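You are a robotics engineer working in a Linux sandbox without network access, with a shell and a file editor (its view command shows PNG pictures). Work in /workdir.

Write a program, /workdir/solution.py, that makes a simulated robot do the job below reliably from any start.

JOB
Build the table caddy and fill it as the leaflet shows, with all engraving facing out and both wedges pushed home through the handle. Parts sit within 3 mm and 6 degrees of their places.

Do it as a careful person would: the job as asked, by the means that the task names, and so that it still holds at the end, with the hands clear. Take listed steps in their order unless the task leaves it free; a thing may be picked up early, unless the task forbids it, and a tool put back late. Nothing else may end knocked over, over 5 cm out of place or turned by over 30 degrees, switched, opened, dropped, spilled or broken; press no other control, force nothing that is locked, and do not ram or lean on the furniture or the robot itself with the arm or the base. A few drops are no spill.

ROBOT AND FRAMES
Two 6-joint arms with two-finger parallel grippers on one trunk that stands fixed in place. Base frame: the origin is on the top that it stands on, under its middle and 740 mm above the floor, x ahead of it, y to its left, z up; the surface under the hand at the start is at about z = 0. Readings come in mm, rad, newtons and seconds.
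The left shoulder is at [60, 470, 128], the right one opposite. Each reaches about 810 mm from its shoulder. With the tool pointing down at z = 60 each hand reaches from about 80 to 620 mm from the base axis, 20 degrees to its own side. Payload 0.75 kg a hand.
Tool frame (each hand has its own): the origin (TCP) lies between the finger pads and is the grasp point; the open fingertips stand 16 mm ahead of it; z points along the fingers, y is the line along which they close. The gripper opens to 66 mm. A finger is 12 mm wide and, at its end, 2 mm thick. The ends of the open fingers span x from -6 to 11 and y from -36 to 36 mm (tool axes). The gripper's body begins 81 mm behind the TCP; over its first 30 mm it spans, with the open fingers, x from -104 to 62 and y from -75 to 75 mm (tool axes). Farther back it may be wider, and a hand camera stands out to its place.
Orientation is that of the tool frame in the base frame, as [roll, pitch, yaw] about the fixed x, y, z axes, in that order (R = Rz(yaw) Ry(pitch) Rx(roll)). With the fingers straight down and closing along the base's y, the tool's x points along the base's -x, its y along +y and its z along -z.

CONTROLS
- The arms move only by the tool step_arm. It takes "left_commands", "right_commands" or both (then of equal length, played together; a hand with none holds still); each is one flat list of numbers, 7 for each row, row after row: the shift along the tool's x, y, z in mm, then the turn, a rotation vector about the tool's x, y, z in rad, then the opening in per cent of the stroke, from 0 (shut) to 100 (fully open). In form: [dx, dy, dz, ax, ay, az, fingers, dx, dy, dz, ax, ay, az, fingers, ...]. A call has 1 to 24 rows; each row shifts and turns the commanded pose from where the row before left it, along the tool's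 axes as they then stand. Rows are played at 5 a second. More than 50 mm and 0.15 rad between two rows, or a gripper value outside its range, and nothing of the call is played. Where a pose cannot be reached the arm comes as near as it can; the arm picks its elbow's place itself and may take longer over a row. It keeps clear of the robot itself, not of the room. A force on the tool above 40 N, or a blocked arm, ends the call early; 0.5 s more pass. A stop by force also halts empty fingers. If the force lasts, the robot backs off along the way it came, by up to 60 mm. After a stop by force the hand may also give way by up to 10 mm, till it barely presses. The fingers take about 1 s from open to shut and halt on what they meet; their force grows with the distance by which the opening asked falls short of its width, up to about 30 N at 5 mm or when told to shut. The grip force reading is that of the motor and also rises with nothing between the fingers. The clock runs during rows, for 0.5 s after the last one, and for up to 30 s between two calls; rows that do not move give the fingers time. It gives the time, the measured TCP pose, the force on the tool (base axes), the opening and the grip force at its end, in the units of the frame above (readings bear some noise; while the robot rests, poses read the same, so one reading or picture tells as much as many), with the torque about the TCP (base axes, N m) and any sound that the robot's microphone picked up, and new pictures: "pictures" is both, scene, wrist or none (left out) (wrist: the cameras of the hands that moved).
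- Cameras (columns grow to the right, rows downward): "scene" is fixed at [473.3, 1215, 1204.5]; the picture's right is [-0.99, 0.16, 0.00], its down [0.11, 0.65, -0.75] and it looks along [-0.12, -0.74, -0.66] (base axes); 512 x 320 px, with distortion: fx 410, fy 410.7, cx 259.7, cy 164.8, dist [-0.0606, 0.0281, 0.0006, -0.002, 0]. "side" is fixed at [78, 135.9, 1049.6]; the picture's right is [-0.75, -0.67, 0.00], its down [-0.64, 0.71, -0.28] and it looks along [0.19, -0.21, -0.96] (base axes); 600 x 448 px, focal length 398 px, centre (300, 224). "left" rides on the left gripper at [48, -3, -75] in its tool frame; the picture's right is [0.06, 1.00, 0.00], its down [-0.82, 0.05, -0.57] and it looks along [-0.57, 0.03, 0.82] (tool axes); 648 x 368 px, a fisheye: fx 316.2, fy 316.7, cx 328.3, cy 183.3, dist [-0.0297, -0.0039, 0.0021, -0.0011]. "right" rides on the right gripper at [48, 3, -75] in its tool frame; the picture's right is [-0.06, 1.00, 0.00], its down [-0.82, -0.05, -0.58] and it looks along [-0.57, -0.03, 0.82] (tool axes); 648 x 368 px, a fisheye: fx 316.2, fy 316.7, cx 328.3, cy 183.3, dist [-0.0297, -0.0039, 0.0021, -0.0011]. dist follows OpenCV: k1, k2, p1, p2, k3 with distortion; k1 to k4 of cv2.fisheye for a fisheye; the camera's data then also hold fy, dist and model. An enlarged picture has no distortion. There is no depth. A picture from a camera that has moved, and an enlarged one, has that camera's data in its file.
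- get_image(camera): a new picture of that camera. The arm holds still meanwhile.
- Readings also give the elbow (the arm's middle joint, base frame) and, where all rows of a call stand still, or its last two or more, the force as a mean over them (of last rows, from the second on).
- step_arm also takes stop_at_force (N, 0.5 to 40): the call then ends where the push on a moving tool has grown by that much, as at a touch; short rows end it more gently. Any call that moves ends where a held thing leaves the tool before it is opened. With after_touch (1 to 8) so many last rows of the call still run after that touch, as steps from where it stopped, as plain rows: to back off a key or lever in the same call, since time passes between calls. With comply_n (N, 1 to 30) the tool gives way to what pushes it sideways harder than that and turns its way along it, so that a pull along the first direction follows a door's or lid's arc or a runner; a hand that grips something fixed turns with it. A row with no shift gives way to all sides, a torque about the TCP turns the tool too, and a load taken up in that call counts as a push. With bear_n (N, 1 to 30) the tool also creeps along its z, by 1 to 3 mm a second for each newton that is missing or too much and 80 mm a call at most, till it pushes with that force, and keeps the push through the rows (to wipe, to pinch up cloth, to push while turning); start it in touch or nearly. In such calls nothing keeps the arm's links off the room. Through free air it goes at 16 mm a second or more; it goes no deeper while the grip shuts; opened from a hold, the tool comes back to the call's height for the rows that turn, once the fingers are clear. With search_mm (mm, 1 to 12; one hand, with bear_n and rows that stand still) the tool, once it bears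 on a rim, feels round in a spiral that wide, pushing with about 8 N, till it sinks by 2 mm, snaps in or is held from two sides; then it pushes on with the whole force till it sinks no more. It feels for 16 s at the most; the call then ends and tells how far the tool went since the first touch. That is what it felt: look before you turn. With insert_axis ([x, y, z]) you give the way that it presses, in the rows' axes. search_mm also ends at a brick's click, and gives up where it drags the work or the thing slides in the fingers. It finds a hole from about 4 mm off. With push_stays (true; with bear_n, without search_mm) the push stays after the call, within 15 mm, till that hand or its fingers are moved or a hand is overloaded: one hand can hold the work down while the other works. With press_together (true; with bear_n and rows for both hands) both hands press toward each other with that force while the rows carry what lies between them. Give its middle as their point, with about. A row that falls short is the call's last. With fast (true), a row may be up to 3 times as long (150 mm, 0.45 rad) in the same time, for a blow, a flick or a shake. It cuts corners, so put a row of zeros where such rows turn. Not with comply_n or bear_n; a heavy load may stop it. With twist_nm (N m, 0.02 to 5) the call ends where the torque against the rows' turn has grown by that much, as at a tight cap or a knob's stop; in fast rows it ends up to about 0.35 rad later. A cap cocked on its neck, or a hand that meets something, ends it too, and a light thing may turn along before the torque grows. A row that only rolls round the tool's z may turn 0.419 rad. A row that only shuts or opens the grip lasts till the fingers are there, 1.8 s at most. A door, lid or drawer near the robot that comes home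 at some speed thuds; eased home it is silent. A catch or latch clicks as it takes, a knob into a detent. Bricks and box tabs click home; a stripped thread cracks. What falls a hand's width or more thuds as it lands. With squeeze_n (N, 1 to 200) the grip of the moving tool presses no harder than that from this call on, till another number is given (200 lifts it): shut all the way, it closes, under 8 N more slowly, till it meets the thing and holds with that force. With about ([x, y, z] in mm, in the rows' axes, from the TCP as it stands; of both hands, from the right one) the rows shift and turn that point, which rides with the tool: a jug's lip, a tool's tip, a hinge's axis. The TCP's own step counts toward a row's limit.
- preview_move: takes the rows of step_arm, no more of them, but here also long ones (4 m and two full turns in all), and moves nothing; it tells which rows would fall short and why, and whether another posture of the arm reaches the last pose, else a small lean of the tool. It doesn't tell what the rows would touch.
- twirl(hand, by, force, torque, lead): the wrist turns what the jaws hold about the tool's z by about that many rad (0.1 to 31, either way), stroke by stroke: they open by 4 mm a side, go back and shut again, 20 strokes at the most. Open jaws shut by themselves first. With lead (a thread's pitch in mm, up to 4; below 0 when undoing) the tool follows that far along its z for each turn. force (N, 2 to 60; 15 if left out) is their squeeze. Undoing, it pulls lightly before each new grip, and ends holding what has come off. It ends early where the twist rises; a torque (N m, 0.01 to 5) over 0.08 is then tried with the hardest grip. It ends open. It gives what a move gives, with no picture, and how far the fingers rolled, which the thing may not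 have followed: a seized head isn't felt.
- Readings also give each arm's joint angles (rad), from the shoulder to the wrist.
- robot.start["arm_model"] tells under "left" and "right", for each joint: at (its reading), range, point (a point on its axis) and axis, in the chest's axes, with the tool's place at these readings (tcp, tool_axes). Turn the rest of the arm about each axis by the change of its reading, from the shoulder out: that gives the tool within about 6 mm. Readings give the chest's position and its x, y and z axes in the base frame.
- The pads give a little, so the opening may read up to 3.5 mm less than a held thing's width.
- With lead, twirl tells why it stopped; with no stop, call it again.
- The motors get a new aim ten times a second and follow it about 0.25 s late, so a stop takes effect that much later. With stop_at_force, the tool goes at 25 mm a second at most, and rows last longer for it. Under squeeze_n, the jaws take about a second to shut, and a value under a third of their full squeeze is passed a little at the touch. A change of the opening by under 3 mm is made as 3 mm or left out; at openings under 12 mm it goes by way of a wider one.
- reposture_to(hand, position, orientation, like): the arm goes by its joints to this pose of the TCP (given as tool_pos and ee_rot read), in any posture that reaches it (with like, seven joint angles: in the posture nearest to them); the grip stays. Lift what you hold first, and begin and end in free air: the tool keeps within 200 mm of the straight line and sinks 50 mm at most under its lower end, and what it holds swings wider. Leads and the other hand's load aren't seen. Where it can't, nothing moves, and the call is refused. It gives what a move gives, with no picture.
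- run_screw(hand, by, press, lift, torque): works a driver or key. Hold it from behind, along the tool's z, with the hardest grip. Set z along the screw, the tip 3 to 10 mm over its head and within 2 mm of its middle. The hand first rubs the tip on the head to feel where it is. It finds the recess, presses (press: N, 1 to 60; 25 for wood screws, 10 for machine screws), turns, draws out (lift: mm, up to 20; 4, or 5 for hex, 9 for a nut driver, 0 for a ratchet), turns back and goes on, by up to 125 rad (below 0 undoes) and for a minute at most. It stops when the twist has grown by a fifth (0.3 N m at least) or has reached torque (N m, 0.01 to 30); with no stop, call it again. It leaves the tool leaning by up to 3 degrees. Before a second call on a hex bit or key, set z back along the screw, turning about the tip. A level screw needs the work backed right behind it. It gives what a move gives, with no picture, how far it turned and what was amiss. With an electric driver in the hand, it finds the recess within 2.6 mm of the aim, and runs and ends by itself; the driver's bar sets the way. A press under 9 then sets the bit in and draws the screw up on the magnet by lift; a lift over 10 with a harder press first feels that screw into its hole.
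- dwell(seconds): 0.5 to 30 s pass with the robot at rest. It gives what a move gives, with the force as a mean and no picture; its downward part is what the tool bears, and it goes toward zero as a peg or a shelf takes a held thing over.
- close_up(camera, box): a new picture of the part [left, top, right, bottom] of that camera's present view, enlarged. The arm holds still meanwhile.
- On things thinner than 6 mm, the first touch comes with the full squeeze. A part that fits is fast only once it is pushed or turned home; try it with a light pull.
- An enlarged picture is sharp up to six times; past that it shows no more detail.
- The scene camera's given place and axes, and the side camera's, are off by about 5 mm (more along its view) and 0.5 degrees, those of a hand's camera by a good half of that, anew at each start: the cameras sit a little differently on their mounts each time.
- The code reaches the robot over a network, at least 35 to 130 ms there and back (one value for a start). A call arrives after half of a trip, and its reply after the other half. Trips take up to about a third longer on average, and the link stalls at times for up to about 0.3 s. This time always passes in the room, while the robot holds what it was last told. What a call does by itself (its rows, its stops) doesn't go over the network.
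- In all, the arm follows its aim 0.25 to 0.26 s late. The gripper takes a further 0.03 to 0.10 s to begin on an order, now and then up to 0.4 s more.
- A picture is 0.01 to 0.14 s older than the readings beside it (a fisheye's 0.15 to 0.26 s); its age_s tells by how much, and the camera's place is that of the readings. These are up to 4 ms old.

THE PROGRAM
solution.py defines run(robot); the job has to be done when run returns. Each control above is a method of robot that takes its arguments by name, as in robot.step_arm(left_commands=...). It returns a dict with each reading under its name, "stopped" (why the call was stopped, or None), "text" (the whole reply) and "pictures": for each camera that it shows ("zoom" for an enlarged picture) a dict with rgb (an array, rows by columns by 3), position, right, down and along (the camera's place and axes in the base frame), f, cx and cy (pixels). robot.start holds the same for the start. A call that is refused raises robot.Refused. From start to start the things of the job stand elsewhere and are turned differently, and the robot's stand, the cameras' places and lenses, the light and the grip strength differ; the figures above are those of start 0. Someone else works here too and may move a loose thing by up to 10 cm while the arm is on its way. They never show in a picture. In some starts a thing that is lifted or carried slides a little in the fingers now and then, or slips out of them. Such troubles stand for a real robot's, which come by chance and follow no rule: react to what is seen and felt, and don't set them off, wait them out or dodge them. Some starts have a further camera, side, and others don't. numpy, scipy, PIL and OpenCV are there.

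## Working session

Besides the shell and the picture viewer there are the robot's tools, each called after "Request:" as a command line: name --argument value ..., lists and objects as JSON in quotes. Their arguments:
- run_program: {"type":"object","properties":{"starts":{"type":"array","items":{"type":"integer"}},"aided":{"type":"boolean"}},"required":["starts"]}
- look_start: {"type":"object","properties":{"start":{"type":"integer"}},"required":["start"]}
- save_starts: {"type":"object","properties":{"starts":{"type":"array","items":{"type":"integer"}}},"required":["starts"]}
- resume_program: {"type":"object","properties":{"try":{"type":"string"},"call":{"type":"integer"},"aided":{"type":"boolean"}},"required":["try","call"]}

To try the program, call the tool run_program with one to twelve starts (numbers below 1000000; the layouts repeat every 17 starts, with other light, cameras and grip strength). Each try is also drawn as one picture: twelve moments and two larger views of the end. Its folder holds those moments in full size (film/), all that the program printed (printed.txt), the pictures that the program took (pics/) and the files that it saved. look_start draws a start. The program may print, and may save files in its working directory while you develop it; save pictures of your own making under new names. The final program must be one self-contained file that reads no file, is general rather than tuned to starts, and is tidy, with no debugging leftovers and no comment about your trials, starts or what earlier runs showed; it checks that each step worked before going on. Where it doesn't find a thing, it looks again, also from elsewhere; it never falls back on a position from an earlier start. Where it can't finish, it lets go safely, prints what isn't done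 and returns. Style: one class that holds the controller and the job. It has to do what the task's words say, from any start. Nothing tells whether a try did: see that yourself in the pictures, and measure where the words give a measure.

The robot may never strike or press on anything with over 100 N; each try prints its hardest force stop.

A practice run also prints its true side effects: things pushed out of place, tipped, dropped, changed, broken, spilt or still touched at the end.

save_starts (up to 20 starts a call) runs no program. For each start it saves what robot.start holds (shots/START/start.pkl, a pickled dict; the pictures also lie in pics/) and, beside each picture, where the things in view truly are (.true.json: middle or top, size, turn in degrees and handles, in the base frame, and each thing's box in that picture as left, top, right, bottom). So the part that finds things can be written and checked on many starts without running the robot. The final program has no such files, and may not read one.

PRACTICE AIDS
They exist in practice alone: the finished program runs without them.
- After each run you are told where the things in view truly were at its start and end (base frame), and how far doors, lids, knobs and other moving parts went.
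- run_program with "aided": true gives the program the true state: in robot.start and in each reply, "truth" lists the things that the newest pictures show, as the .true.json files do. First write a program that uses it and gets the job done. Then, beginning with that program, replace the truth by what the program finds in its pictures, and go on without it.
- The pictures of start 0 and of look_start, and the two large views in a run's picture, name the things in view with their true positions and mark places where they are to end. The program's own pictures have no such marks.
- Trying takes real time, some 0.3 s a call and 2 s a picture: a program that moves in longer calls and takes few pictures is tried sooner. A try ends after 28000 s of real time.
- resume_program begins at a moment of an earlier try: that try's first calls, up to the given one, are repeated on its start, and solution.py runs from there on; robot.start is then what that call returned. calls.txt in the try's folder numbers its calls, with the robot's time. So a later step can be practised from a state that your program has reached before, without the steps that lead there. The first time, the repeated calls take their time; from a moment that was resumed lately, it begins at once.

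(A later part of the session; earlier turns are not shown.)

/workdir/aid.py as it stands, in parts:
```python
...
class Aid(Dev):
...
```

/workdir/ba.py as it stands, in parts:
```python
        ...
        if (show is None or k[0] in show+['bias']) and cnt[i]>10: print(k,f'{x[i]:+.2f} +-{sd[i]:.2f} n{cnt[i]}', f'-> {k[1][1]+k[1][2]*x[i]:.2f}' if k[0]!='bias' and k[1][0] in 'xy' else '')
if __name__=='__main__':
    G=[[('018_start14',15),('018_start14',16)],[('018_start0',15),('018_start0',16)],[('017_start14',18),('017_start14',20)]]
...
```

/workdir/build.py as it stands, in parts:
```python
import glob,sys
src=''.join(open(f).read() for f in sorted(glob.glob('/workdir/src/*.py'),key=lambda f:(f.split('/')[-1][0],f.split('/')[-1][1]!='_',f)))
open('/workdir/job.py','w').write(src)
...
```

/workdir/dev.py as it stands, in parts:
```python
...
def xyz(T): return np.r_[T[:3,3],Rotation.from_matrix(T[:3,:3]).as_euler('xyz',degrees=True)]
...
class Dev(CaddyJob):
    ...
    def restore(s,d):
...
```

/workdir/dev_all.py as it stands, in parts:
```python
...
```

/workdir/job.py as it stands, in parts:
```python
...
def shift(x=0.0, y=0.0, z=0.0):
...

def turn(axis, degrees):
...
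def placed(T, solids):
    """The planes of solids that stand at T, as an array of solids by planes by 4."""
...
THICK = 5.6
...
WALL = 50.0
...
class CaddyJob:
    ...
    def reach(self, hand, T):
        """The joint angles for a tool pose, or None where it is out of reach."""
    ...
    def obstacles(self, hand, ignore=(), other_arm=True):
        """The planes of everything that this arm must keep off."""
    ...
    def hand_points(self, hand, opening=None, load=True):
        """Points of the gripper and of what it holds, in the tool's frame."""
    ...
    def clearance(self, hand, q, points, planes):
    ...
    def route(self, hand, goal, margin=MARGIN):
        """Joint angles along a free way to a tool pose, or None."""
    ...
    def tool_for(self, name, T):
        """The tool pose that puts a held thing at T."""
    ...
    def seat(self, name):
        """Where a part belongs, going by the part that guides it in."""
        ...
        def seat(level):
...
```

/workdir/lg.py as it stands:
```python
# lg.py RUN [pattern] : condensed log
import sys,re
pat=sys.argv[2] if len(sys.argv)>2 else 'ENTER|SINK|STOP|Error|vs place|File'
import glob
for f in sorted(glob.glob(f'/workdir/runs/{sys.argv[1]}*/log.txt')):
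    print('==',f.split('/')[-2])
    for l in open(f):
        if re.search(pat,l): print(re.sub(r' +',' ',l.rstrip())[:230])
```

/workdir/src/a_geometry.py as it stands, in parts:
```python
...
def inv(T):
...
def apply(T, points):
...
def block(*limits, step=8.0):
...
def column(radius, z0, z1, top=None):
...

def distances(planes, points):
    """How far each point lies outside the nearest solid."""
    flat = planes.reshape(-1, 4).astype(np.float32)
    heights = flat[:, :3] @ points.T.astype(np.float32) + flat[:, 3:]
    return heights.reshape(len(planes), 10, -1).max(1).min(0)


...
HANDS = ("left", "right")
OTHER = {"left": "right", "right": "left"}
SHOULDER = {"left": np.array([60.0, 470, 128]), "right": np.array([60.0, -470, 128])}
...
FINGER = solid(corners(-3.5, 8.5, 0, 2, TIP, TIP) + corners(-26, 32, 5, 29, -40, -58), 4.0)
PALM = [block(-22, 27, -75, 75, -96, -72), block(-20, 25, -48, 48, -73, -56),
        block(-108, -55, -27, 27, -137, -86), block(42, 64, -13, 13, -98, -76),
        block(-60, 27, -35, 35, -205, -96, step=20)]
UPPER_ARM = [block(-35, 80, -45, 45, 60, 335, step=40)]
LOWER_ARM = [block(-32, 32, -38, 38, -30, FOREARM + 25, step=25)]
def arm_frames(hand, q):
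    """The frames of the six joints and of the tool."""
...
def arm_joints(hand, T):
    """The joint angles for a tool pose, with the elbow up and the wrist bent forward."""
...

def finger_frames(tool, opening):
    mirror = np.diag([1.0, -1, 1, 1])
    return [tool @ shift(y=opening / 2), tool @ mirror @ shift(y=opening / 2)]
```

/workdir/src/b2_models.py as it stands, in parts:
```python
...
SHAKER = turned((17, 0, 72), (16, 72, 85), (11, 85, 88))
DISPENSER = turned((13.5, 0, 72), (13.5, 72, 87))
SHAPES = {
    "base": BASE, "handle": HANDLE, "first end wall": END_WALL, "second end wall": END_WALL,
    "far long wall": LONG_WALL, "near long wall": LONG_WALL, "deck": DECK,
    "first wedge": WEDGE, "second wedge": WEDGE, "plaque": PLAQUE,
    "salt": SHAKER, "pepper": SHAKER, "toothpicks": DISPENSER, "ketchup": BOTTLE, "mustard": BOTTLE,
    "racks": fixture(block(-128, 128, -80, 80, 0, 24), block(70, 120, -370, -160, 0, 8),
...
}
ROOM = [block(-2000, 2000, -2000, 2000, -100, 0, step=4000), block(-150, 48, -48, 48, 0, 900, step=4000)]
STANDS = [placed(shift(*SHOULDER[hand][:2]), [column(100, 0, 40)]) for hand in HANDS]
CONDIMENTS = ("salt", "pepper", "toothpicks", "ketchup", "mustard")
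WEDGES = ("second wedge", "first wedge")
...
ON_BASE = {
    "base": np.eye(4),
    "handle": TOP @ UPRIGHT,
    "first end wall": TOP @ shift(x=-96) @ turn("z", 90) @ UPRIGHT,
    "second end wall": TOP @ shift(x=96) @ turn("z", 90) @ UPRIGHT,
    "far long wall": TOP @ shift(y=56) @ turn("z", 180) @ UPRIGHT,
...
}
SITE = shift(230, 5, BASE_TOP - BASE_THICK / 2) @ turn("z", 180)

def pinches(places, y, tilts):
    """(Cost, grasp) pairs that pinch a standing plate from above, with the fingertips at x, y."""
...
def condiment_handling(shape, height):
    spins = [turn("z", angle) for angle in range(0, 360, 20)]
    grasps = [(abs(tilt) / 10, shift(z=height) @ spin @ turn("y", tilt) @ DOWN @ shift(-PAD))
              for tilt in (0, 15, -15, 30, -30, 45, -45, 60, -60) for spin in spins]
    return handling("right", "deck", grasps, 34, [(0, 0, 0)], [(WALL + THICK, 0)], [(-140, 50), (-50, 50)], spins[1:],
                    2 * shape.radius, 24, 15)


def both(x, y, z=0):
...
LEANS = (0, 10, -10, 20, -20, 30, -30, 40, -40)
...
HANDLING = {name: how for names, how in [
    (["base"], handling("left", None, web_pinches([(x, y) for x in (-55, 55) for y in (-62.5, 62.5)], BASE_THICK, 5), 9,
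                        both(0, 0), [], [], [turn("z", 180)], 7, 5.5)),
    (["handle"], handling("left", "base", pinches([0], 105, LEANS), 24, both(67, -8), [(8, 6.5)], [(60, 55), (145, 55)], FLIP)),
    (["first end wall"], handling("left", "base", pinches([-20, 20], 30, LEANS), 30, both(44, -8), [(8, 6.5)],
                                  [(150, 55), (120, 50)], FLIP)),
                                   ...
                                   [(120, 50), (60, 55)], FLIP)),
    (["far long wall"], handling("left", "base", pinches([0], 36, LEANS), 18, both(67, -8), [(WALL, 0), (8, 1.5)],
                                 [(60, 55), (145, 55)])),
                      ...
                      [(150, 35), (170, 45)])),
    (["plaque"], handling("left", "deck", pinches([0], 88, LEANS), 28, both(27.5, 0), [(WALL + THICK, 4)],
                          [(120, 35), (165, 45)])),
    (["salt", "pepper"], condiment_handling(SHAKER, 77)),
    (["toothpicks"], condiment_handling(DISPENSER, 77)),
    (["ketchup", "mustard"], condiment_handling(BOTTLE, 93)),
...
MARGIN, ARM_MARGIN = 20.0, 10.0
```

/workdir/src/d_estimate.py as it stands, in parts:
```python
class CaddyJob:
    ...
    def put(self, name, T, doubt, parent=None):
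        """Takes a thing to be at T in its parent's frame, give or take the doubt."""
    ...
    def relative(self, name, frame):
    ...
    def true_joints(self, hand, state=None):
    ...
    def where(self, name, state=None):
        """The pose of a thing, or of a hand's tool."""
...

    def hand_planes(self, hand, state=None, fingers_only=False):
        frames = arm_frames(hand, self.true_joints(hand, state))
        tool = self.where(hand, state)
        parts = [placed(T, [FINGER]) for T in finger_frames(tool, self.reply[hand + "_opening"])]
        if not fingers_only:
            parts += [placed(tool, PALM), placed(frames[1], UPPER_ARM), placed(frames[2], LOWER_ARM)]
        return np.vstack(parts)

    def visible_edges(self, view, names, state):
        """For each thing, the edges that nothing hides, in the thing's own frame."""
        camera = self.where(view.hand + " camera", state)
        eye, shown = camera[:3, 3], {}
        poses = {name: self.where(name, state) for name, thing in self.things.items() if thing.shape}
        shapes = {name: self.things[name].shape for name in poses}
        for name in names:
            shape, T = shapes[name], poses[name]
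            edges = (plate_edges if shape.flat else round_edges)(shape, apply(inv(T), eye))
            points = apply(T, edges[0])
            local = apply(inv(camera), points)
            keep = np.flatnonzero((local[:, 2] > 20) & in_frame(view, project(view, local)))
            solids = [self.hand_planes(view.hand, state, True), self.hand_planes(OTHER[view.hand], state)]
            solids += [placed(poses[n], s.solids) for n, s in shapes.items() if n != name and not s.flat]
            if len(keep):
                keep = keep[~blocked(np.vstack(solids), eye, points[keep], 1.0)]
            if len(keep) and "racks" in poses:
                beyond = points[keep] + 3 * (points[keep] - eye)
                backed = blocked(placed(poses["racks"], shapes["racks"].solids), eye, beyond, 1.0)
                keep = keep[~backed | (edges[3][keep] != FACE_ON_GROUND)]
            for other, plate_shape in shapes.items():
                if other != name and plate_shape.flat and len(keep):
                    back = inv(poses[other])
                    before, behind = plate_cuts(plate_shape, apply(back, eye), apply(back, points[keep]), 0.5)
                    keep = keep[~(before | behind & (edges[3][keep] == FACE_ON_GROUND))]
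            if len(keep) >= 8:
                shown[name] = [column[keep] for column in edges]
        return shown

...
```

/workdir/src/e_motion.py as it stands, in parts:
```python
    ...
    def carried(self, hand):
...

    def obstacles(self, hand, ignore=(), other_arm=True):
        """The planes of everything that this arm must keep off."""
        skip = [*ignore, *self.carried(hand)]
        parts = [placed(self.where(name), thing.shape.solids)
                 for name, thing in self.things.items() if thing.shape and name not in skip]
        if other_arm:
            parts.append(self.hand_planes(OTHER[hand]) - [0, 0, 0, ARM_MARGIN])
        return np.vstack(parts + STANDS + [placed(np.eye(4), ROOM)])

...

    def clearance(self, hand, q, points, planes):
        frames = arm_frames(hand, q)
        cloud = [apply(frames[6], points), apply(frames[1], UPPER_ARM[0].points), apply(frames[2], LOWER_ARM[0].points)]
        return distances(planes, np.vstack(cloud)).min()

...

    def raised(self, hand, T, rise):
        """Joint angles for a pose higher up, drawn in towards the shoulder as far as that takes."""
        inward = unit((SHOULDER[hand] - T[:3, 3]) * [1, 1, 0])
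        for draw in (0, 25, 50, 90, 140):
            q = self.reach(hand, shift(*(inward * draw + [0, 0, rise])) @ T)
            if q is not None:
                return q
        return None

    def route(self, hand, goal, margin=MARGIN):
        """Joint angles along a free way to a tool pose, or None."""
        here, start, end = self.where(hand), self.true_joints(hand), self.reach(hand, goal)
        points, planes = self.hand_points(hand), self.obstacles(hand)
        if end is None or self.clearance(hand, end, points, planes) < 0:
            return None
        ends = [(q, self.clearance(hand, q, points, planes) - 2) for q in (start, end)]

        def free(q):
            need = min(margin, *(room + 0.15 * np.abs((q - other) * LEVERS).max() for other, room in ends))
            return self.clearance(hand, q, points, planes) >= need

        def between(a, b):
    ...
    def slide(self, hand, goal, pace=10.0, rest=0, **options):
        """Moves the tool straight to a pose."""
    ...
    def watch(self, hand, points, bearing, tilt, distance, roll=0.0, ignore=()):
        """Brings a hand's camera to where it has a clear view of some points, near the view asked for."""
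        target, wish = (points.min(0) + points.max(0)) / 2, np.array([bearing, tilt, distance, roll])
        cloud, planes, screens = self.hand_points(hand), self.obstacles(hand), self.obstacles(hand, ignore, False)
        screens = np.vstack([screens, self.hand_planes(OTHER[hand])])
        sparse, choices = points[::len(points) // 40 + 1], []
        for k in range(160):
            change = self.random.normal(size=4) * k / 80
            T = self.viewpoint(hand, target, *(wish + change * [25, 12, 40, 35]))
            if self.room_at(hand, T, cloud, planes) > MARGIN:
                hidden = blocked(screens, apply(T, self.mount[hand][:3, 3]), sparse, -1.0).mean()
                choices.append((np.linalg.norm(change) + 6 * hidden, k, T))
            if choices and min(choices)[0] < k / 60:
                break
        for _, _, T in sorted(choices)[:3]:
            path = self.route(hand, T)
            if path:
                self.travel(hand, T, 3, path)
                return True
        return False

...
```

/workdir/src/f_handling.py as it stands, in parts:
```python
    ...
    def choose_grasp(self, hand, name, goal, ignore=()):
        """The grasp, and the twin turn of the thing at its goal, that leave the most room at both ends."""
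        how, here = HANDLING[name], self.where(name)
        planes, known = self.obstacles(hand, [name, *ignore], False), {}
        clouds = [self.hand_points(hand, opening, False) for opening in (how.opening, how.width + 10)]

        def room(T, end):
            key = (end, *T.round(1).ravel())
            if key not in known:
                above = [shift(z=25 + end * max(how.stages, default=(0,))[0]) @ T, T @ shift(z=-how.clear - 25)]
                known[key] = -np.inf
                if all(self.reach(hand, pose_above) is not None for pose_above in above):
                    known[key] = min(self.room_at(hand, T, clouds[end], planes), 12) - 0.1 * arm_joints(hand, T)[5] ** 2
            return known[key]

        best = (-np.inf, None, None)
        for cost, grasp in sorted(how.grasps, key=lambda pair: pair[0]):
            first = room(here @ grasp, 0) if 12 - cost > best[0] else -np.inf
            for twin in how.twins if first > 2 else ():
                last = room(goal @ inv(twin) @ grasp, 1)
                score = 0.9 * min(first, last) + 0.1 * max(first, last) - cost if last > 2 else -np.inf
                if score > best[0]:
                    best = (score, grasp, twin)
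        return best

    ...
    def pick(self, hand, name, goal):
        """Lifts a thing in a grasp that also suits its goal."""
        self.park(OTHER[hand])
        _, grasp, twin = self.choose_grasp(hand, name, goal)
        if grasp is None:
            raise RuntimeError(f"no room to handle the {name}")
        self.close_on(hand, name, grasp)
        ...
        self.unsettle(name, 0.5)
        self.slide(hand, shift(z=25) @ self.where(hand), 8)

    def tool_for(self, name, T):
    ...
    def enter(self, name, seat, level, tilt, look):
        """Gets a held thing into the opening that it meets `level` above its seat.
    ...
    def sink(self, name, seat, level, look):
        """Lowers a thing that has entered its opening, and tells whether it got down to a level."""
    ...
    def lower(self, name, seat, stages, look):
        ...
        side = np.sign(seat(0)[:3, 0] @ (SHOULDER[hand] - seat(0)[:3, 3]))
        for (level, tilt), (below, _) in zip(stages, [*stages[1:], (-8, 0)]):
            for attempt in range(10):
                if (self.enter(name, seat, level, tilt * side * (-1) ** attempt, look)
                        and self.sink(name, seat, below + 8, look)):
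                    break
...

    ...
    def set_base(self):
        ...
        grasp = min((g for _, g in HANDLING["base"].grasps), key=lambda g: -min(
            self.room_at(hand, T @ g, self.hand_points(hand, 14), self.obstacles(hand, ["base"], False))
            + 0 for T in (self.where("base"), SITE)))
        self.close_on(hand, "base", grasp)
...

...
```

```bash
cd /workdir && cat > t.py <<'EOF'
from aid import *
j=Aid.__new__(Aid); j.restore('runs/031_start14/mark_held_second_end_wall.pkl'); j.robot=None; j.logf=sys.stdout
n='second end wall'
print(xyz(j.where(n)), xyz(j.where('base')))
goal=j.tool_for(n,shift(z=33)@j.seat(n))
pts,pl=j.hand_points('left'),j.obstacles('left')
q=j.reach('left',goal); print(q, j.clearance('left',q,pts,pl), j.clearance('left',j.true_joints('left'),pts,pl))
for k,t in j.things.items():
    if t.shape and k!=n: print(k, j.clearance('left',q,pts,placed(j.where(k),t.shape.solids)).round(1), j.clearance('left',j.true_joints('left'),pts,placed(j.where(k),t.shape.solids)).round(1))
t=time.time(); print(j.route('left',goal) is None, time.time()-t)
EOF
python3 t.py
```

```text
[287.87 251.07  32.43  89.67   1.02 -89.74] [ 226.32   11.49    5.27    0.07    0.16 -176.53]
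[-1.43  0.67  1.05  0.02  1.6   0.08] 0.38822937 -0.7133045
racks 100.0 -0.7
walls 478.9 366.2
handle 0.4 72.8
first end wall 113.8 73.8
far long wall 153.3 31.9
near long wall 191.3 62.2
first wedge 231.2 176.0
second wedge 230.8 123.0
plaque 230.3 107.0
base 25.0 107.6
deck 128.2 277.2
leaflet 313.6 183.9
ketchup 476.1 550.6
mustard 241.4 301.9
salt 354.2 404.5
pepper 420.8 595.4
toothpicks 299.2 483.9
True 7.443094968795776
```

```bash
cd /workdir
python3 - <<'EOF'
import re
def sub(path, old, new, count=1):
    s=open(path).read(); assert old in s, (path, old); open(path,'w').write(s.replace(old,new) if count==0 else s.replace(old,new,count))
A='src/a_geometry.py'
sub(A,'''def distances(planes, points):''','''def gather(parts):
    """The planes and the points of (pose, solids) pairs."""
    return Record(planes=np.vstack([placed(T, solids) for T, solids in parts]),
                  points=np.vstack([apply(T, s.points) for T, solids in parts for s in solids]))


def distances(planes, points):''')
sub(A,'''    return heights.reshape(len(planes), 10, -1).max(1).min(0)''','''    return heights.reshape(len(planes), 10, len(points)).max(1).min(0)''')
sub(A,'PALM = [block(-22, 27, -75, 75, -96, -72),','PALM = [block(-22, 27, -75, 75, -96, -76),')
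sub(A,'block(-20, 25, -48, 48, -73, -56)','block(-20, 25, -48, 48, -76, -56)')
sub(A,'''def finger_frames(tool, opening):
    mirror = np.diag([1.0, -1, 1, 1])
    return [tool @ shift(y=opening / 2), tool @ mirror @ shift(y=opening / 2)]
''','''def gripper(tool, opening):
    """The (pose, solids) pairs of a gripper, the fingers first."""
    return [(tool @ np.diag([1.0, side, 1, 1]) @ shift(y=opening / 2), [FINGER]) for side in (1, -1)] + [(tool, PALM)]
''')
sub('src/b2_models.py','''ROOM = [block(-2000, 2000, -2000, 2000, -100, 0, step=4000), block(-150, 48, -48, 48, 0, 900, step=4000)]
STANDS = [placed(shift(*SHOULDER[hand][:2]), [column(100, 0, 40)]) for hand in HANDS]
''','''ROOM = [(np.eye(4), [block(-2000, 2000, -2000, 2000, -100, 0, step=4000), block(-150, 48, -48, 48, 0, 900, step=50)])]
ROOM += [(shift(*SHOULDER[hand][:2]), [column(100, 0, 40)]) for hand in HANDS]
''')
D='src/d_estimate.py'
sub(D,'''    def hand_planes(self, hand, state=None, fingers_only=False):
        frames = arm_frames(hand, self.true_joints(hand, state))
        tool = self.where(hand, state)
        parts = [placed(T, [FINGER]) for T in finger_frames(tool, self.reply[hand + "_opening"])]
        if not fingers_only:
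            parts += [placed(tool, PALM), placed(frames[1], UPPER_ARM), placed(frames[2], LOWER_ARM)]
        return np.vstack(parts)
''','''    def arm(self, hand, state=None):
        """The (pose, solids) pairs of an arm, the fingers first."""
        frames = arm_frames(hand, self.true_joints(hand, state))
        return (gripper(self.where(hand, state), self.reply[hand + "_opening"])
                + [(frames[1], UPPER_ARM), (frames[2], LOWER_ARM)])
''')
sub(D,'''        for name in names:
            shape, T = shapes[name], poses[name]''','''        arms = [placed(*part) for part in self.arm(view.hand, state)[:2] + self.arm(OTHER[view.hand], state)]
        for name in names:
            shape, T = shapes[name], poses[name]''')
sub(D,'''            solids = [self.hand_planes(view.hand, state, True), self.hand_planes(OTHER[view.hand], state)]
            solids += [placed''','''            solids = arms + [placed''')
E='src/e_motion.py'
s=open(E).read()
a=s.index('    def obstacles('); b=s.index('    def raised(')
s=s[:a]+'''    def obstacles(self, hand, ignore=(), arm_margin=ARM_MARGIN):
        """Everything that this arm must keep off. With no margin for the other arm, that is left out."""
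        skip = [*ignore, *self.carried(hand)]
        scene = gather(ROOM + [(self.where(name), thing.shape.solids)
                               for name, thing in self.things.items() if thing.shape and name not in skip])
        if arm_margin is not None:
            scene.planes = np.vstack([scene.planes, gather(self.arm(OTHER[hand])).planes - [0, 0, 0, arm_margin]])
        return scene

    def body(self, hand, opening=None):
        """The gripper in the tool's frame: with what it holds, or else empty at some opening."""
        if opening is not None:
            return gather(gripper(np.eye(4), opening))
        return gather(gripper(np.eye(4), self.reply[hand + "_opening"])
                      + [(self.relative(name, hand), SHAPES[name].solids) for name in self.carried(hand)])

    def clearance(self, hand, q, body, scene):
        frames = arm_frames(hand, q)
        cloud = np.vstack([apply(frames[6], body.points), apply(frames[1], UPPER_ARM[0].points),
                           apply(frames[2], LOWER_ARM[0].points)])
        around = apply(inv(frames[6]), scene.points)
        around = around[((around > body.points.min(0) - 30) & (around < body.points.max(0) + 30)).all(1)]
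        return min(distances(scene.planes, cloud).min(), distances(body.planes, around).min(initial=np.inf))

    def room_at(self, hand, T, body, scene):
        q = self.reach(hand, T)
        return -np.inf if q is None else self.clearance(hand, q, body, scene)

'''+s[b:]
s=s.replace('points, planes = self.hand_points(hand), self.obstacles(hand)','body, scene = self.body(hand), self.obstacles(hand)').replace('end, points, planes)','end, body, scene)').replace('q, points, planes)','q, body, scene)')
s=s.replace('''        cloud, planes, screens = self.hand_points(hand), self.obstacles(hand), self.obstacles(hand, ignore, False)
        screens = np.vstack([screens, self.hand_planes(OTHER[hand])])
''','''        body, scene, screens = self.body(hand), self.obstacles(hand), self.obstacles(hand, ignore, 0).planes
''').replace('self.room_at(hand, T, cloud, planes)','self.room_at(hand, T, body, scene)')
open(E,'w').write(s)
F='src/f_handling.py'
sub(F,'''        planes, known = self.obstacles(hand, [name, *ignore], False), {}
        clouds = [self.hand_points(hand, opening, False) for opening in (how.opening, how.width + 10)]
''','''        scene, known = self.obstacles(hand, [name, *ignore], None), {}
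        bodies = [self.body(hand, opening) for opening in (how.opening, how.width + 10)]
''')
sub(F,'''                above = [shift(z=25 + end * max(how.stages, default=(0,))[0]) @ T, T @ shift(z=-how.clear - 25)]
                known[key] = -np.inf
                if all(self.reach(hand, pose_above) is not None for pose_above in above):
                    known[key] = min(self.room_at(hand, T, clouds[end], planes), 12) - 0.1 * arm_joints(hand, T)[5] ** 2
''','''                rise = 35 + end * max(how.stages, default=(0,))[0]
                known[key] = 12
                for way in (T, T @ shift(z=-how.clear - 25), shift(z=rise) @ T, shift(z=rise / 2) @ T):
                    if known[key] > 2:
                        known[key] = min(known[key], self.room_at(hand, way, bodies[end], scene))
                known[key] -= 0.1 * arm_joints(hand, T)[5] ** 2
''')
sub(F,'''        self.slide(hand, shift(z=25) @ self.where(hand), 8)
''','''        self.slide(hand, shift(z=38) @ self.where(hand), 8)
''')
sub(F,'''self.room_at(hand, T @ g, self.hand_points(hand, 14), self.obstacles(hand, ["base"], False))
            + 0 for''','''self.room_at(hand, T @ g, self.body(hand, 14), self.obstacles(hand, ["base"], None))
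            for''')
sub(F,'''        for (level, tilt), (below, _) in zip(stages, [*stages[1:], (-8, 0)]):
            for attempt in range(10):
                if (self.enter(name, seat, level, tilt * side * (-1) ** attempt, look)
                        and self.sink(name, seat, below + 8, look)):''','''        for (level, *tilts), (below, *_) in zip(stages, [*stages[1:], [-8]]):
            for tilt in np.resize(tilts, 10):
                if self.enter(name, seat, level, tilt * side, look) and self.sink(name, seat, below + 8, look):''')
M='src/b2_models.py'
sub(M,'[(8, 6.5)]','[(8, 6.5, -6.5)]',0)
sub(M,'pinches([0], 36, LEANS), 18, both(67, -8), [(WALL, 0), (8, 1.5)]','pinches([0], 38, LEANS), 16, both(67, -8), [(WALL, 0), (8, 0, 1.2, -1.2)]',0)
sub(M,'[(WALL + THICK, 4)]','[(WALL + THICK, 4, -4)]')
EOF
python3 build.py && cat > t.py <<'EOF'
from aid import *
for r,m in (('031_start0','second_end_wall'),('031_start3','second_end_wall'),('031_start14','first_end_wall'),('031_start14','handle'),('031_start3','near_long_wall')):
    j=Aid.__new__(Aid); j.restore(f'runs/{r}/mark_{m}.pkl'); j.robot=None; j.logf=sys.stdout
    print(r,m)
    for n in ('first end wall','second end wall','near long wall','far long wall','deck'):
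        if j.things[n].parent!='base':
            s,g,t=j.choose_grasp(HANDLING[n].hand,n,j.seat(n))
            if g is None: print('none',n)
            j.put(n,ON_BASE[n],np.zeros(6),'base')
EOF
python3 t.py
```

```text
031_start0 second_end_wall
[420] GRASP near long wall 5.5 q [ -33.   16.   99.    0.   64. -123.] [-65.  25.  87.   0.  68. -67.] z [ 0.01 -0.   -1.  ] [ 0.  0. -1.] 0.8s
none far long wall
[420] GRASP deck 7.5 q [ 30.  12. 114.  -0.  54. -60.] [64. 24. 86.  0. 70. 62.] z [ 0. -0. -1.] [-0. -0. -1.] 0.1s
031_start3 second_end_wall
[322] GRASP near long wall 5.4 q [ -43.   14.  102.    0.   63. -133.] [-67.  21.  93.   0.  66. -63.] z [ 0.01 -0.   -1.  ] [ 0. -0. -1.] 0.8s
[322] GRASP far long wall 5.8 q [-49.   9. 110.   0.  61.  40.] [-73.  42.  58.   0.  81. -68.] z [ 0. -0. -1.] [ 0. -0. -1.] 0.6s
[322] GRASP deck 7.7 q [ 27.   1. 128.  -0.  50. -63.] [69. 23. 88. -0. 69. 74.] z [ 0. -0. -1.] [ 0.01  0.   -1.  ] 0.1s
031_start14 first_end_wall
[217] GRASP second end wall 5.5 q [-51.  10. 112.   7.  66.  35.] [-82.  40.  64.   1.  87.   4.] z [ 0.01  0.17 -0.98] [-0.01  0.17 -0.99] 1.6s
[217] GRASP near long wall 5.8 q [ -33.   15.  101.    0.   64. -124.] [-68.  21.  94.   0.  66. -71.] z [ 0.01  0.   -1.  ] [ 0. -0. -1.] 0.9s
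[217] GRASP far long wall 5.6 q [-39.   8. 111.   0.  61.  51.] [-72.  42.  57.   0.  81. -75.] z [ 0.01  0.   -1.  ] [ 0. -0. -1.] 0.5s
[217] GRASP deck 7.5 q [ 29.  11. 115.   0.  54. 119.] [  69.   23.   87.   -0.   69. -115.] z [ 0.  0. -1.] [ 0.  0. -1.] 0.1s
031_start14 handle
[154] GRASP first end wall 8.1 q [-29. -15. 147. -42.  40.  91.] [-52.  21. 101. -29.  36.  55.] z [ 0.   -0.5  -0.87] [ 0.03 -0.5  -0.87] 1.0s
[154] GRASP second end wall 5.3 q [-51.  10. 112.   7.  66.  35.] [-82.  40.  63.   1.  87.   5.] z [ 0.01  0.17 -0.98] [-0.01  0.17 -0.98] 1.3s
[154] GRASP near long wall 5.7 q [ -33.   15.  101.    0.   64. -123.] [-68.  21.  93.   0.  66. -71.] z [ 0.01  0.   -1.  ] [ 0. -0. -1.] 0.8s
[154] GRASP far long wall 5.5 q [-39.   8. 111.   0.  60.  51.] [-72.  43.  55.   0.  82. -75.] z [ 0.01  0.   -1.  ] [ 0. -0. -1.] 0.7s
[154] GRASP deck 7.5 q [ 29.  11. 115.   0.  54. 119.] [  68.   23.   88.   -0.   69. -115.] z [ 0.  0. -1.] [ 0.  0. -1.] 0.1s
031_start3 near_long_wall
none far long wall
[652] GRASP deck 6.5 q [ 27.   2. 128.  -0.  50. -63.] [70. 22. 90.  0. 67. 75.] z [ 0. -0. -1.] [ 0.01  0.03 -1.  ] 0.1s
```

```bash
cd /workdir && cat > t.py <<'EOF'
from aid import *
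for r,m in (('031_start0','second_end_wall'),('031_start3','near_long_wall')):
    j=Aid.__new__(Aid); j.restore(f'runs/{r}/mark_{m}.pkl'); j.robot=None; j.logf=sys.stdout
    n='far long wall'; print(r,m,xyz(j.where('base')),xyz(j.where(n)),xyz(j.seat(n)))
    scene=j.obstacles('left',[n],None); b=j.body('left',16)
    for c,g in HANDLING[n].grasps[:2]:
        for T0 in (j.where(n),j.seat(n)):
            T=T0@g
            print([round(float(j.room_at('left',shift(z=z)@T,b,scene)),1) for z in (0,35,50,75,85)],np.degrees(arm_joints('left',shift(z=75)@T)).round())
EOF
python3 t.py
```

```text
031_start0 second_end_wall [ 254.67   -0.85    5.21   -0.02    0.08 -178.15] [353.18 242.99  16.22  90.2   -0.03 -90.18] [256.47 -56.82  10.29  90.02  -0.08   1.85]
[24.5, 36.4, 41.5, 63.2, 73.2] [ -38.    4.  101.    0.   75. -127.]
[5.3, 16.4, 18.0, 26.0, -inf] [-70.  50.  27.   0. 102. 108.]
[24.5, 36.4, 41.5, 63.2, 73.2] [-38.   4. 101.   0.  75.  52.]
[5.3, 16.4, 18.0, 26.0, -inf] [-69.  51.  25.   0. 103. -71.]
031_start3 near_long_wall [215.63  15.75   5.33   0.01   0.17 174.72] [301.15 195.2   16.31  90.22   0.01 -89.65] [210.46 -40.01  10.44  89.99  -0.17  -5.28]
[30.0, 65.0, 80.0, 102.5, 105.6] [ -49.    3.  103.    0.   74. -139.]
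[1.2, 11.9, 15.0, 22.7, 25.8] [-74.  38.  50.   0.  92. 111.]
[30.0, 65.0, 77.1, 92.9, 102.5] [-49.   3. 102.   0.  75.  40.]
[1.2, 11.9, 15.0, 22.7, 25.8] [-73.  38.  49.   0.  92. -68.]
```

```bash
cd /workdir && cat > t.py <<'EOF'
from aid import *
from multiprocessing import Pool
order=['handle','first end wall','second end wall','near long wall','far long wall','deck','second wedge','first wedge','salt','pepper','toothpicks','ketchup','mustard','plaque']
def f(a):
    x,y,r=a
    j=Aid.__new__(Aid); j.restore(f'runs/{r}/mark_based.pkl'); j.robot=None; j.logf=open('/dev/null','w')
    j.put('base',shift(x,y,5.4)@turn('z',180),np.zeros(6))
    for n in CONDIMENTS: j.things.pop(n,None)
    out=[]
    for n in order:
        how=HANDLING[n]; goal=j.where('base')@ON_BASE[n]
        if n in CONDIMENTS: j.put(n,shift(400,-400),np.zeros(6))
        if n in WEDGES and 'plaque' in j.things: j.put('plaque',SPARE_SLOT,np.zeros(6),'racks')
        s,g,t=j.choose_grasp(how.hand,n,goal)
        out.append('   --   ' if g is None else f'{s:4.1f}/{np.degrees(np.arccos(-(goal@inv(t)@g)[2,2])):2.0f} ')
        j.put(n,ON_BASE[n],np.zeros(6),'base')
    return f'{x} {y:3d} '+''.join(out)
if __name__=='__main__':
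    print('        '+''.join(f'{n[:7]:8s}' for n in order))
    with Pool(8) as p: print('\n'.join(p.map(f,[(x,y,'031_start3') for x in (210,230,250) for y in (-10,10,30,50)])))
EOF
nproc; OMP_NUM_THREADS=1 OPENBLAS_NUM_THREADS=1 timeout 550 python3 t.py
```

```text
2
        handle  first e second  near lo far lon deck    second  first w salt    pepper  toothpi ketchup mustard plaque  
210 -10 11.8/ 0  8.2/30    --    5.5/ 0  5.5/ 0  7.7/ 0  2.3/45  2.6/45  6.0/ 0  6.0/ 0  3.6/15 11.9/ 0 12.0/ 0 11.7/ 0 
210  10 11.9/ 0  8.2/30  4.3/30  5.5/ 0  5.5/ 0  7.7/ 0  2.3/45  2.6/45    --    6.0/ 0  3.6/15 11.9/ 0 12.0/ 0 11.7/ 0 
210  30 11.9/ 0  7.8/20  8.3/30  5.5/ 0  5.5/ 0  7.7/ 0  2.3/45  2.6/45    --    6.0/ 0  3.6/15 11.9/ 0 12.0/ 0 11.7/ 0 
210  50 11.9/ 0  5.3/10  8.3/30  5.5/ 0  5.6/ 0  7.7/ 0  2.3/45  2.5/45    --      --    3.7/15 11.9/ 0 12.0/ 0 11.7/ 0 
230 -10 11.9/ 0  8.2/30  8.1/30  5.5/ 0    --    7.7/ 0  2.3/45  2.6/45  6.0/ 0  6.0/ 0  3.6/15 11.9/ 0 12.0/ 0 11.7/ 0 
230  10 11.9/ 0  8.1/30  8.1/30  5.5/ 0  5.6/ 0  7.7/ 0  2.3/45  2.6/45    --    6.0/ 0  3.6/15 11.9/ 0 12.0/ 0 11.6/ 0 
230  30 11.9/ 0  7.7/20  8.3/30  5.5/ 0  5.6/ 0  7.7/ 0  2.3/45  2.6/45    --    6.0/ 0  3.6/15 11.9/ 0 12.0/ 0 11.6/ 0 
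230  50 11.9/ 0  5.7/10  8.3/30  5.5/ 0  5.6/ 0  7.7/ 0  2.3/45  2.5/45    --      --    3.6/15 10.4/15 12.0/ 0 11.6/ 0 
250 -10 11.9/ 0  1.7/40  8.3/30  5.5/ 0    --    7.7/ 0    --      --      --    5.9/ 0  3.6/15 11.9/ 0 12.0/ 0 11.6/ 0 
250  10 11.9/ 0  6.0/30  8.3/30  5.5/ 0  5.6/ 0  7.7/ 0    --    2.6/45    --    5.9/ 0  3.6/15 11.9/ 0 12.0/ 0 11.6/ 0 
250  30 11.9/ 0  7.7/20  8.3/30  5.5/ 0  5.6/ 0  7.7/ 0    --    2.6/45    --    6.0/ 0  3.6/15 11.9/ 0 12.0/ 0 11.6/ 0 
250  50 11.9/ 0  5.1/10  8.3/30  5.5/ 0  5.6/ 0  7.7/ 0    --    2.5/45    --      --    3.6/15 10.4/15 12.0/ 0 11.6/ 0 
```

```bash
cd /workdir && cat > ed.py <<'EOF'
def sub(path, old, new, count=1):
    path='/workdir/'+path
    s=open(path).read(); assert old in s, (path, old); open(path,'w').write(s.replace(old,new) if count==0 else s.replace(old,new,count))
def between(path, first, after, new):
    """replace from the text `first` up to (not including) the text `after`"""
    path='/workdir/'+path
    s=open(path).read(); a=s.index(first); b=s.index(after,a) if after else len(s); open(path,'w').write(s[:a]+new+s[b:])
A,B,M,C,D,E,F='src/a_geometry.py src/b_shapes.py src/b2_models.py src/c_pictures.py src/d_estimate.py src/e_motion.py src/f_handling.py'.split()
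EOF
python3 - <<'EOF'
from ed import *
sub(F,'rise = 35 + end * max(how.stages, default=(0,))[0]','rise = 25 + max(how.stages, default=(0,))[0] if end else 38')
sub(M,'for tilt in (0, 15, -15, 30, -30, 45, -45, 60, -60) for spin in spins]','for tilt in (0, 8, -8, 16, -16, 30, -30, 45, -45, 60, -60) for spin in spins]')
sub(M,'condiment_handling(SHAKER, 77)','condiment_handling(SHAKER, 82)')
sub(M,'condiment_handling(DISPENSER, 77)','condiment_handling(DISPENSER, 82)')
sub(M,'SITE = shift(230, 5,','SITE = shift(226, 8,')
EOF
python3 build.py && cp dev_all.py solution.py
```

```text
(no output)
```

Request:
run_program --starts '[0,3,14]' --aided true

```text
start 0: the program ran to its end; ended at 602 s after 335 calls; force stops 1, the hardest at 40 N; side effects: tc end1 is still touched; tc side1 is still touched; picture: runs/032_start0/film.png
truly, at the start (base frame, mm): caddy base middle [244.0, -34.0, 5.0], turned 148.0 degrees; caddy end wall middle [240.0, 245.0, 40.0], turned -90.0 degrees; engraved caddy wall middle [350.0, 245.0, 37.0], turned -90.0 degrees; caddy end wall middle [295.0, 245.0, 40.0], turned -90.0 degrees; engraved caddy wall middle [405.0, 245.0, 37.0], turned -90.0 degrees; caddy handle middle [460.0, 245.0, 75.0], turned -90.0 degrees; ketchup bottle middle [156.0, -211.0, 73.0], turned -103.0 degrees; mustard bottle middle [430.0, -214.0, 73.0], turned -83.0 degrees; salt shaker middle [242.0, -450.0, 44.0], turned 36.0 degrees; pepper shaker middle [558.0, -278.0, 44.0], turned 161.0 degrees; toothpick dispenser middle [518.0, -362.0, 44.0], turned -139.0 degrees; caddy deck middle [315.0, -290.0, 23.0], turned -90.0 degrees; caddy wedge middle [445.0, -102.0, 24.0], turned -90.0 degrees; menu plaque middle [445.0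, 50.0, 64.0], turned -90.0 degrees; caddy leaflet middle [600.0, 28.0, 133.0], turned -91.0 degrees
truly, at the end (base frame, mm): caddy base middle [235.0, 14.0, 5.0], turned 179.0 degrees; caddy end wall middle [331.0, 13.0, 34.0], turned -91.0 degrees; engraved caddy wall middle [350.0, 245.0, 37.0], turned -90.0 degrees; caddy end wall middle [139.0, 14.0, 34.0], turned -90.0 degrees; engraved caddy wall middle [235.0, 71.0, 71.0], turned 180.0 degrees; caddy handle middle [235.0, 14.0, 69.0], turned -1.0 degrees; ketchup bottle middle [156.0, -211.0, 73.0], turned -103.0 degrees; mustard bottle middle [430.0, -214.0, 73.0], turned -83.0 degrees; salt shaker middle [242.0, -450.0, 44.0], turned 36.0 degrees; pepper shaker middle [558.0, -278.0, 44.0], turned 161.0 degrees; toothpick dispenser middle [518.0, -362.0, 44.0], turned -139.0 degrees; caddy deck middle [315.0, -290.0, 23.0], turned -90.0 degrees; caddy wedge middle [445.0, -37.0, 24.0], turned -90.0 degrees; caddy wedge middle [445.0, -102.0, 24.0], turned -90.0 degrees; menu plaque middle [445.0, 50.0, 64.0], turned -90.0 degrees; caddy leaflet middle [600.0, 28.0, 133.0], turned -91.0 degrees

start 3: the program ran to its end; ended at 580 s after 344 calls; force stops 0; side effects: tc handle is still touched; picture: runs/032_start3/film.png
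truly, at the start (base frame, mm): caddy base middle [194.0, -79.0, 5.0], turned -29.0 degrees; caddy end wall middle [190.0, 195.0, 40.0], turned -90.0 degrees; engraved caddy wall middle [300.0, 195.0, 37.0], turned -90.0 degrees; caddy end wall middle [245.0, 195.0, 40.0], turned -90.0 degrees; engraved caddy wall middle [355.0, 195.0, 37.0], turned -90.0 degrees; caddy handle middle [410.0, 195.0, 75.0], turned -90.0 degrees; ketchup bottle middle [201.0, -594.0, 73.0], turned -132.0 degrees; mustard bottle middle [383.0, -552.0, 73.0], turned 131.0 degrees; salt shaker middle [566.0, -514.0, 44.0], turned 27.0 degrees; pepper shaker middle [414.0, -239.0, 44.0], turned 66.0 degrees; toothpick dispenser middle [531.0, -310.0, 44.0], turned -9.0 degrees; caddy deck middle [265.0, -340.0, 23.0], turned -90.0 degrees; caddy wedge middle [395.0, -87.0, 24.0], turned -90.0 degrees; caddy wedge middle [395.0, -152.0, 24.0], turned -90.0 degrees; menu plaque middle [395.0, 0.0, 64.0], turned -90.0 degrees; folded orange t-shirt middle [279.0, 833.0, 52.0], turned -90.0 degrees
truly, at the end (base frame, mm): caddy base middle [240.0, 0.0, 5.0], turned 1.0 degrees; caddy end wall middle [336.0, 2.0, 34.0], turned -89.0 degrees; engraved caddy wall middle [300.0, 195.0, 37.0], turned -90.0 degrees; caddy end wall middle [144.0, -1.0, 34.0], turned -89.0 degrees; engraved caddy wall middle [239.0, 56.0, 31.0], turned -179.0 degrees; caddy handle middle [241.0, -2.0, 69.0], turned 1.0 degrees; ketchup bottle middle [201.0, -594.0, 73.0], turned -132.0 degrees; mustard bottle middle [383.0, -552.0, 73.0], turned 131.0 degrees; salt shaker middle [566.0, -514.0, 44.0], turned 27.0 degrees; pepper shaker middle [414.0, -239.0, 44.0], turned 66.0 degrees; toothpick dispenser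 middle [531.0, -310.0, 44.0], turned -9.0 degrees; caddy deck middle [265.0, -340.0, 23.0], turned -90.0 degrees; caddy wedge middle [395.0, -87.0, 24.0], turned -90.0 degrees; caddy wedge middle [395.0, -152.0, 24.0], turned -90.0 degrees; menu plaque middle [395.0, 0.0, 64.0], turned -90.0 degrees; caddy leaflet middle [559.0, -31.0, 133.0], turned -89.0 degrees

start 14: the program ran to its end; ended at 278 s after 146 calls; force stops 0; side effects: tc end1 is still touched; picture: runs/032_start14/film.png
truly, at the start (base frame, mm): caddy base middle [205.0, -32.0, 5.0], turned -122.0 degrees; caddy end wall middle [240.0, 245.0, 40.0], turned -90.0 degrees; engraved caddy wall middle [350.0, 245.0, 37.0], turned -90.0 degrees; caddy end wall middle [295.0, 245.0, 40.0], turned -90.0 degrees; engraved caddy wall middle [405.0, 245.0, 37.0], turned -90.0 degrees; caddy handle middle [460.0, 245.0, 75.0], turned -90.0 degrees; ketchup bottle middle [599.0, -408.0, 73.0], turned -123.0 degrees; mustard bottle middle [427.0, -210.0, 73.0], turned 170.0 degrees; salt shaker middle [516.0, -280.0, 44.0], turned -1.0 degrees; pepper shaker middle [292.0, -569.0, 44.0], turned 107.0 degrees; toothpick dispenser middle [267.0, -444.0, 44.0], turned -74.0 degrees; caddy deck middle [315.0, -290.0, 23.0], turned -90.0 degrees; caddy wedge middle [445.0, -37.0, 24.0], turned -90.0 degrees; caddy wedge middle [445.0, -102.0, 24.0], turned -90.0 degrees; menu plaque middle [445.0, 50.0, 64.0], turned -90.0 degrees; caddy leaflet middle [593.0, 41.0, 133.0], turned -95.0 degrees
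truly, at the end (base frame, mm): caddy base middle [223.0, 16.0, 5.0], turned -177.0 degrees; caddy end wall middle [319.0, 21.0, 34.0], turned -87.0 degrees; engraved caddy wall middle [350.0, 245.0, 37.0], turned -90.0 degrees; caddy end wall middle [291.0, 250.0, 68.0], turned -90.0 degrees; engraved caddy wall middle [405.0, 245.0, 37.0], turned -90.0 degrees; caddy handle middle [223.0, 16.0, 69.0], turned 3.0 degrees; ketchup bottle middle [599.0, -408.0, 73.0], turned -123.0 degrees; mustard bottle middle [427.0, -210.0, 73.0], turned 170.0 degrees; salt shaker middle [516.0, -280.0, 44.0], turned -1.0 degrees; pepper shaker middle [292.0, -569.0, 44.0], turned 107.0 degrees; toothpick dispenser middle [267.0, -444.0, 44.0], turned -74.0 degrees; caddy deck middle [315.0, -290.0, 23.0], turned -90.0 degrees; caddy wedge middle [445.0, -37.0, 24.0], turned -90.0 degrees; caddy wedge middle [445.0, -102.0, 24.0], turned -90.0 degrees; menu plaque middle [445.0, 50.0, 64.0], turned -90.0 degrees; caddy leaflet middle [593.0, 41.0, 133.0], turned -95.0 degrees
```

```bash
cd /workdir && python3 lg.py 032 'ENTER|SINK|STOP|Error|vs place|GRASP' | cut -c1-170 | grep -v handle
```

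```text
== 032_start0
[240] GRASP first end wall 8.0 q [-29. -14. 146. -42. 41. 92.] [-51. 23. 98. -30. 39. 59.] z [-0. -0.5 -0.87] [-0. -0.5 -0.87] 0.4s
[309] ENTER first end wall 8 -6.5 True [-0.2 -0.2 -4.6 -0.7 0.4 5.4] F [3.1, -5.2, 3.1]
[312] SINK first end wall 0 True [ 0.3 -0.1 -0.1 -0. -0.1 -0. ] F [-4.3, 7.3, 4.8] base [ 232. 14. -180.]
[319] first end wall vs place [ 0. -0.2 -0. 0. -0.1 0. ]
[324] GRASP second end wall 8.1 q [-23. -5. 137. -41. 44. 97.] [-77. 9. 120. -16. 23. 26.] z [ 0. -0.5 -0.87] [ 0. -0.5 -0.87] 0.3s
[386] ENTER second end wall 8 -6.5 True [-0. -0. -6.4 0.9 0.5 2.8] F [2.2, -6.8, -1.3]
[390] SINK second end wall 0 True [-0. 0.5 0.2 0.3 0.5 -0.2] F [0.0, 6.5, 5.4] base [236. 15. 179.]
[396] second end wall vs place [-0.1 -0.1 0. -0.1 0.1 -0.1]
[401] GRASP near long wall 5.8 q [ -33. 16. 99. 0. 64. -123.] [-66. 21. 93. 0. 66. -65.] z [ 0.01 -0. -1. ] [ 0. 0. -1.] 0.1s
[455] ENTER near long wall 50.0 0.0 True [-3.9 0.7 -5.9 -3.8 0.4 -1.1] F [-0.6, 0.2, 3.4]
[466] SINK near long wall 16 False [-12.9 -3.3 -7.2 -9. -0.7 24.9] F [0.3, 2.9, 13.1] base [237. 15. 179.]
[511] ENTER near long wall 50.0 0.0 True [-1.1 0.4 -4.3 -1. 0.7 -1.2] F [0.4, 0.2, 3.9]
[521] SINK near long wall 16 False [-12.7 -1. -7.9 -8. 0.5 27.4] F [-1.0, 4.3, 14.1] base [237. 15. 179.]
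[551] ENTER near long wall 50.0 0.0 True [-2.2 0.8 -6.2 -2.1 0.6 -2.8] F [0.7, 2.0, 2.3]
[562] SINK near long wall 16 False [ 0.6 -6. 19.6 0.6 -3.9 19.1] F [-1.9, 15.1, 32.2] base [ 235. 17. -180.]
[586] ENTER near long wall 50.0 0.0 False [ 0.5 -2. -1.1 0.6 -0.4 -0.7] F [0.8, -0.3, 8.3]
[598] ENTER near long wall 50.0 0.0 True [ 0.5 0.1 -5.2 0.5 0.5 -5.4] F [0.9, 1.0, 1.5]
[602] STOP stopped in row 11 (left hand): the force on the tool passed its limit at 40 N (the readings are from after the stop); the commanded pose is now the measured on
 ok=super().sink(name,seat,level,look); s.log('SINK',name,level,ok,s.offset(name,seat(level)).ravel().round(1),'F',s.reply[s.things[name].parent+'_wrist_force'],'base',xy
 raise RuntimeError(f"the {hand} arm was stopped: {self.reply['stopped']}")
RuntimeError: the left arm was stopped: stopped in row 11 (left hand): the force on the tool passed its limit at 40 N (the readings are from after the stop); the commande
== 032_start14
[180] GRASP first end wall 7.9 q [-29. -15. 147. -42. 40. 91.] [-52. 21. 102. -29. 36. 56.] z [ 0. -0.5 -0.87] [ 0.02 -0.5 -0.87] 0.4s
[246] ENTER first end wall 8 -6.5 True [ 0.2 -0.5 -4.8 -1.7 -0.1 5. ] F [4.2, -6.9, 2.0]
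[250] SINK first end wall 0 True [ 0.2 -0.1 0.1 -0.2 -0.2 0.1] F [-3.3, 7.6, 4.4] base [ 222. 14. -177.]
[256] first end wall vs place [-0.2 0.1 0. 0.1 0.1 -0.1]
[261] GRASP second end wall 3.2 q [-51. 10. 112. 7. 66. 35.] [-82. 39. 65. 1. 86. 4.] z [ 0.01 0.17 -0.98] [-0.01 0.17 -0.98] 0.3s
 raise RuntimeError(f"no free way for the {hand} arm")
RuntimeError: no free way for the left arm
== 032_start3
[260] GRASP first end wall 7.8 q [-49. -16. 148. -39. 31. 72.] [-52. 23. 98. -31. 40. 61.] z [ 0. -0.5 -0.87] [-0.02 -0.5 -0.87] 0.3s
[309] ENTER first end wall 8 -6.5 True [-0.1 -0.2 -3.9 -0.7 0.4 5.6] F [3.4, -3.3, 0.3]
[318] SINK first end wall 0 True [ 0.2 -0.3 0.1 0. -0.3 0.2] F [-1.8, 3.9, 7.1] base [223. 12. 177.]
[324] first end wall vs place [-0.1 0.2 0.1 0.8 0. -0. ]
[329] GRASP second end wall 8.3 q [-39. -9. 140. -42. 36. 83.] [-78. 8. 121. -19. 23. 31.] z [ 0. -0.5 -0.87] [-0.02 -0.5 -0.87] 0.2s
[403] ENTER second end wall 8 -6.5 False [-3.2 5.6 0.4 -2.3 6. 9.2] F [1.0, -2.7, 12.8]
[442] ENTER second end wall 8 6.5 False [-4.1 1.2 4.7 -6.1 1.3 -0.1] F [-1.2, 8.0, 5.4]
[472] ENTER second end wall 8 -6.5 False [-2.8 5.9 0.2 -3.4 6.2 6.9] F [0.5, -1.0, 10.5]
[488] ENTER second end wall 8 6.5 True [-0.6 -0.3 3.4 0. 0.3 -6.3] F [-0.7, 6.3, 1.8]
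[492] SINK second end wall 0 True [ 0.4 -0.2 -0. -0. -0.2 0.2] F [1.1, -4.7, 5.1] base [ 241. 1. -179.]
[498] second end wall vs place [ 0.2 -0. -0.1 -0.1 -0. -0.1]
[501] GRASP near long wall 5.7 q [ -43. 14. 102. 0. 63. -133.] [-66. 23. 89. 0. 67. -67.] z [ 0.01 -0. -1. ] [ 0. -0. -1.] 0.1s
[552] ENTER near long wall 50.0 0.0 True [-0.5 1.4 -5.4 -0.5 1.3 -5.2] F [0.7, 1.5, 0.9]
[555] SINK near long wall 16 True [-0.5 0.6 -1.6 -0.4 0.5 -1.9] F [0.3, -0.2, 1.8] base [ 242. 1. -179.]
[566] ENTER near long wall 8 0.0 True [-0.1 0.3 -6.7 -0.1 0.3 -6.7] F [-0.2, 3.1, 3.1]
[568] SINK near long wall 0 True [ 0.1 -0.5 0.8 0.1 -0.6 0.8] F [0.7, -0.1, 7.7] base [ 242. 1. -179.]
[575] near long wall vs place [-0.1 -0.4 -0. 0. -0. 0.1]
```

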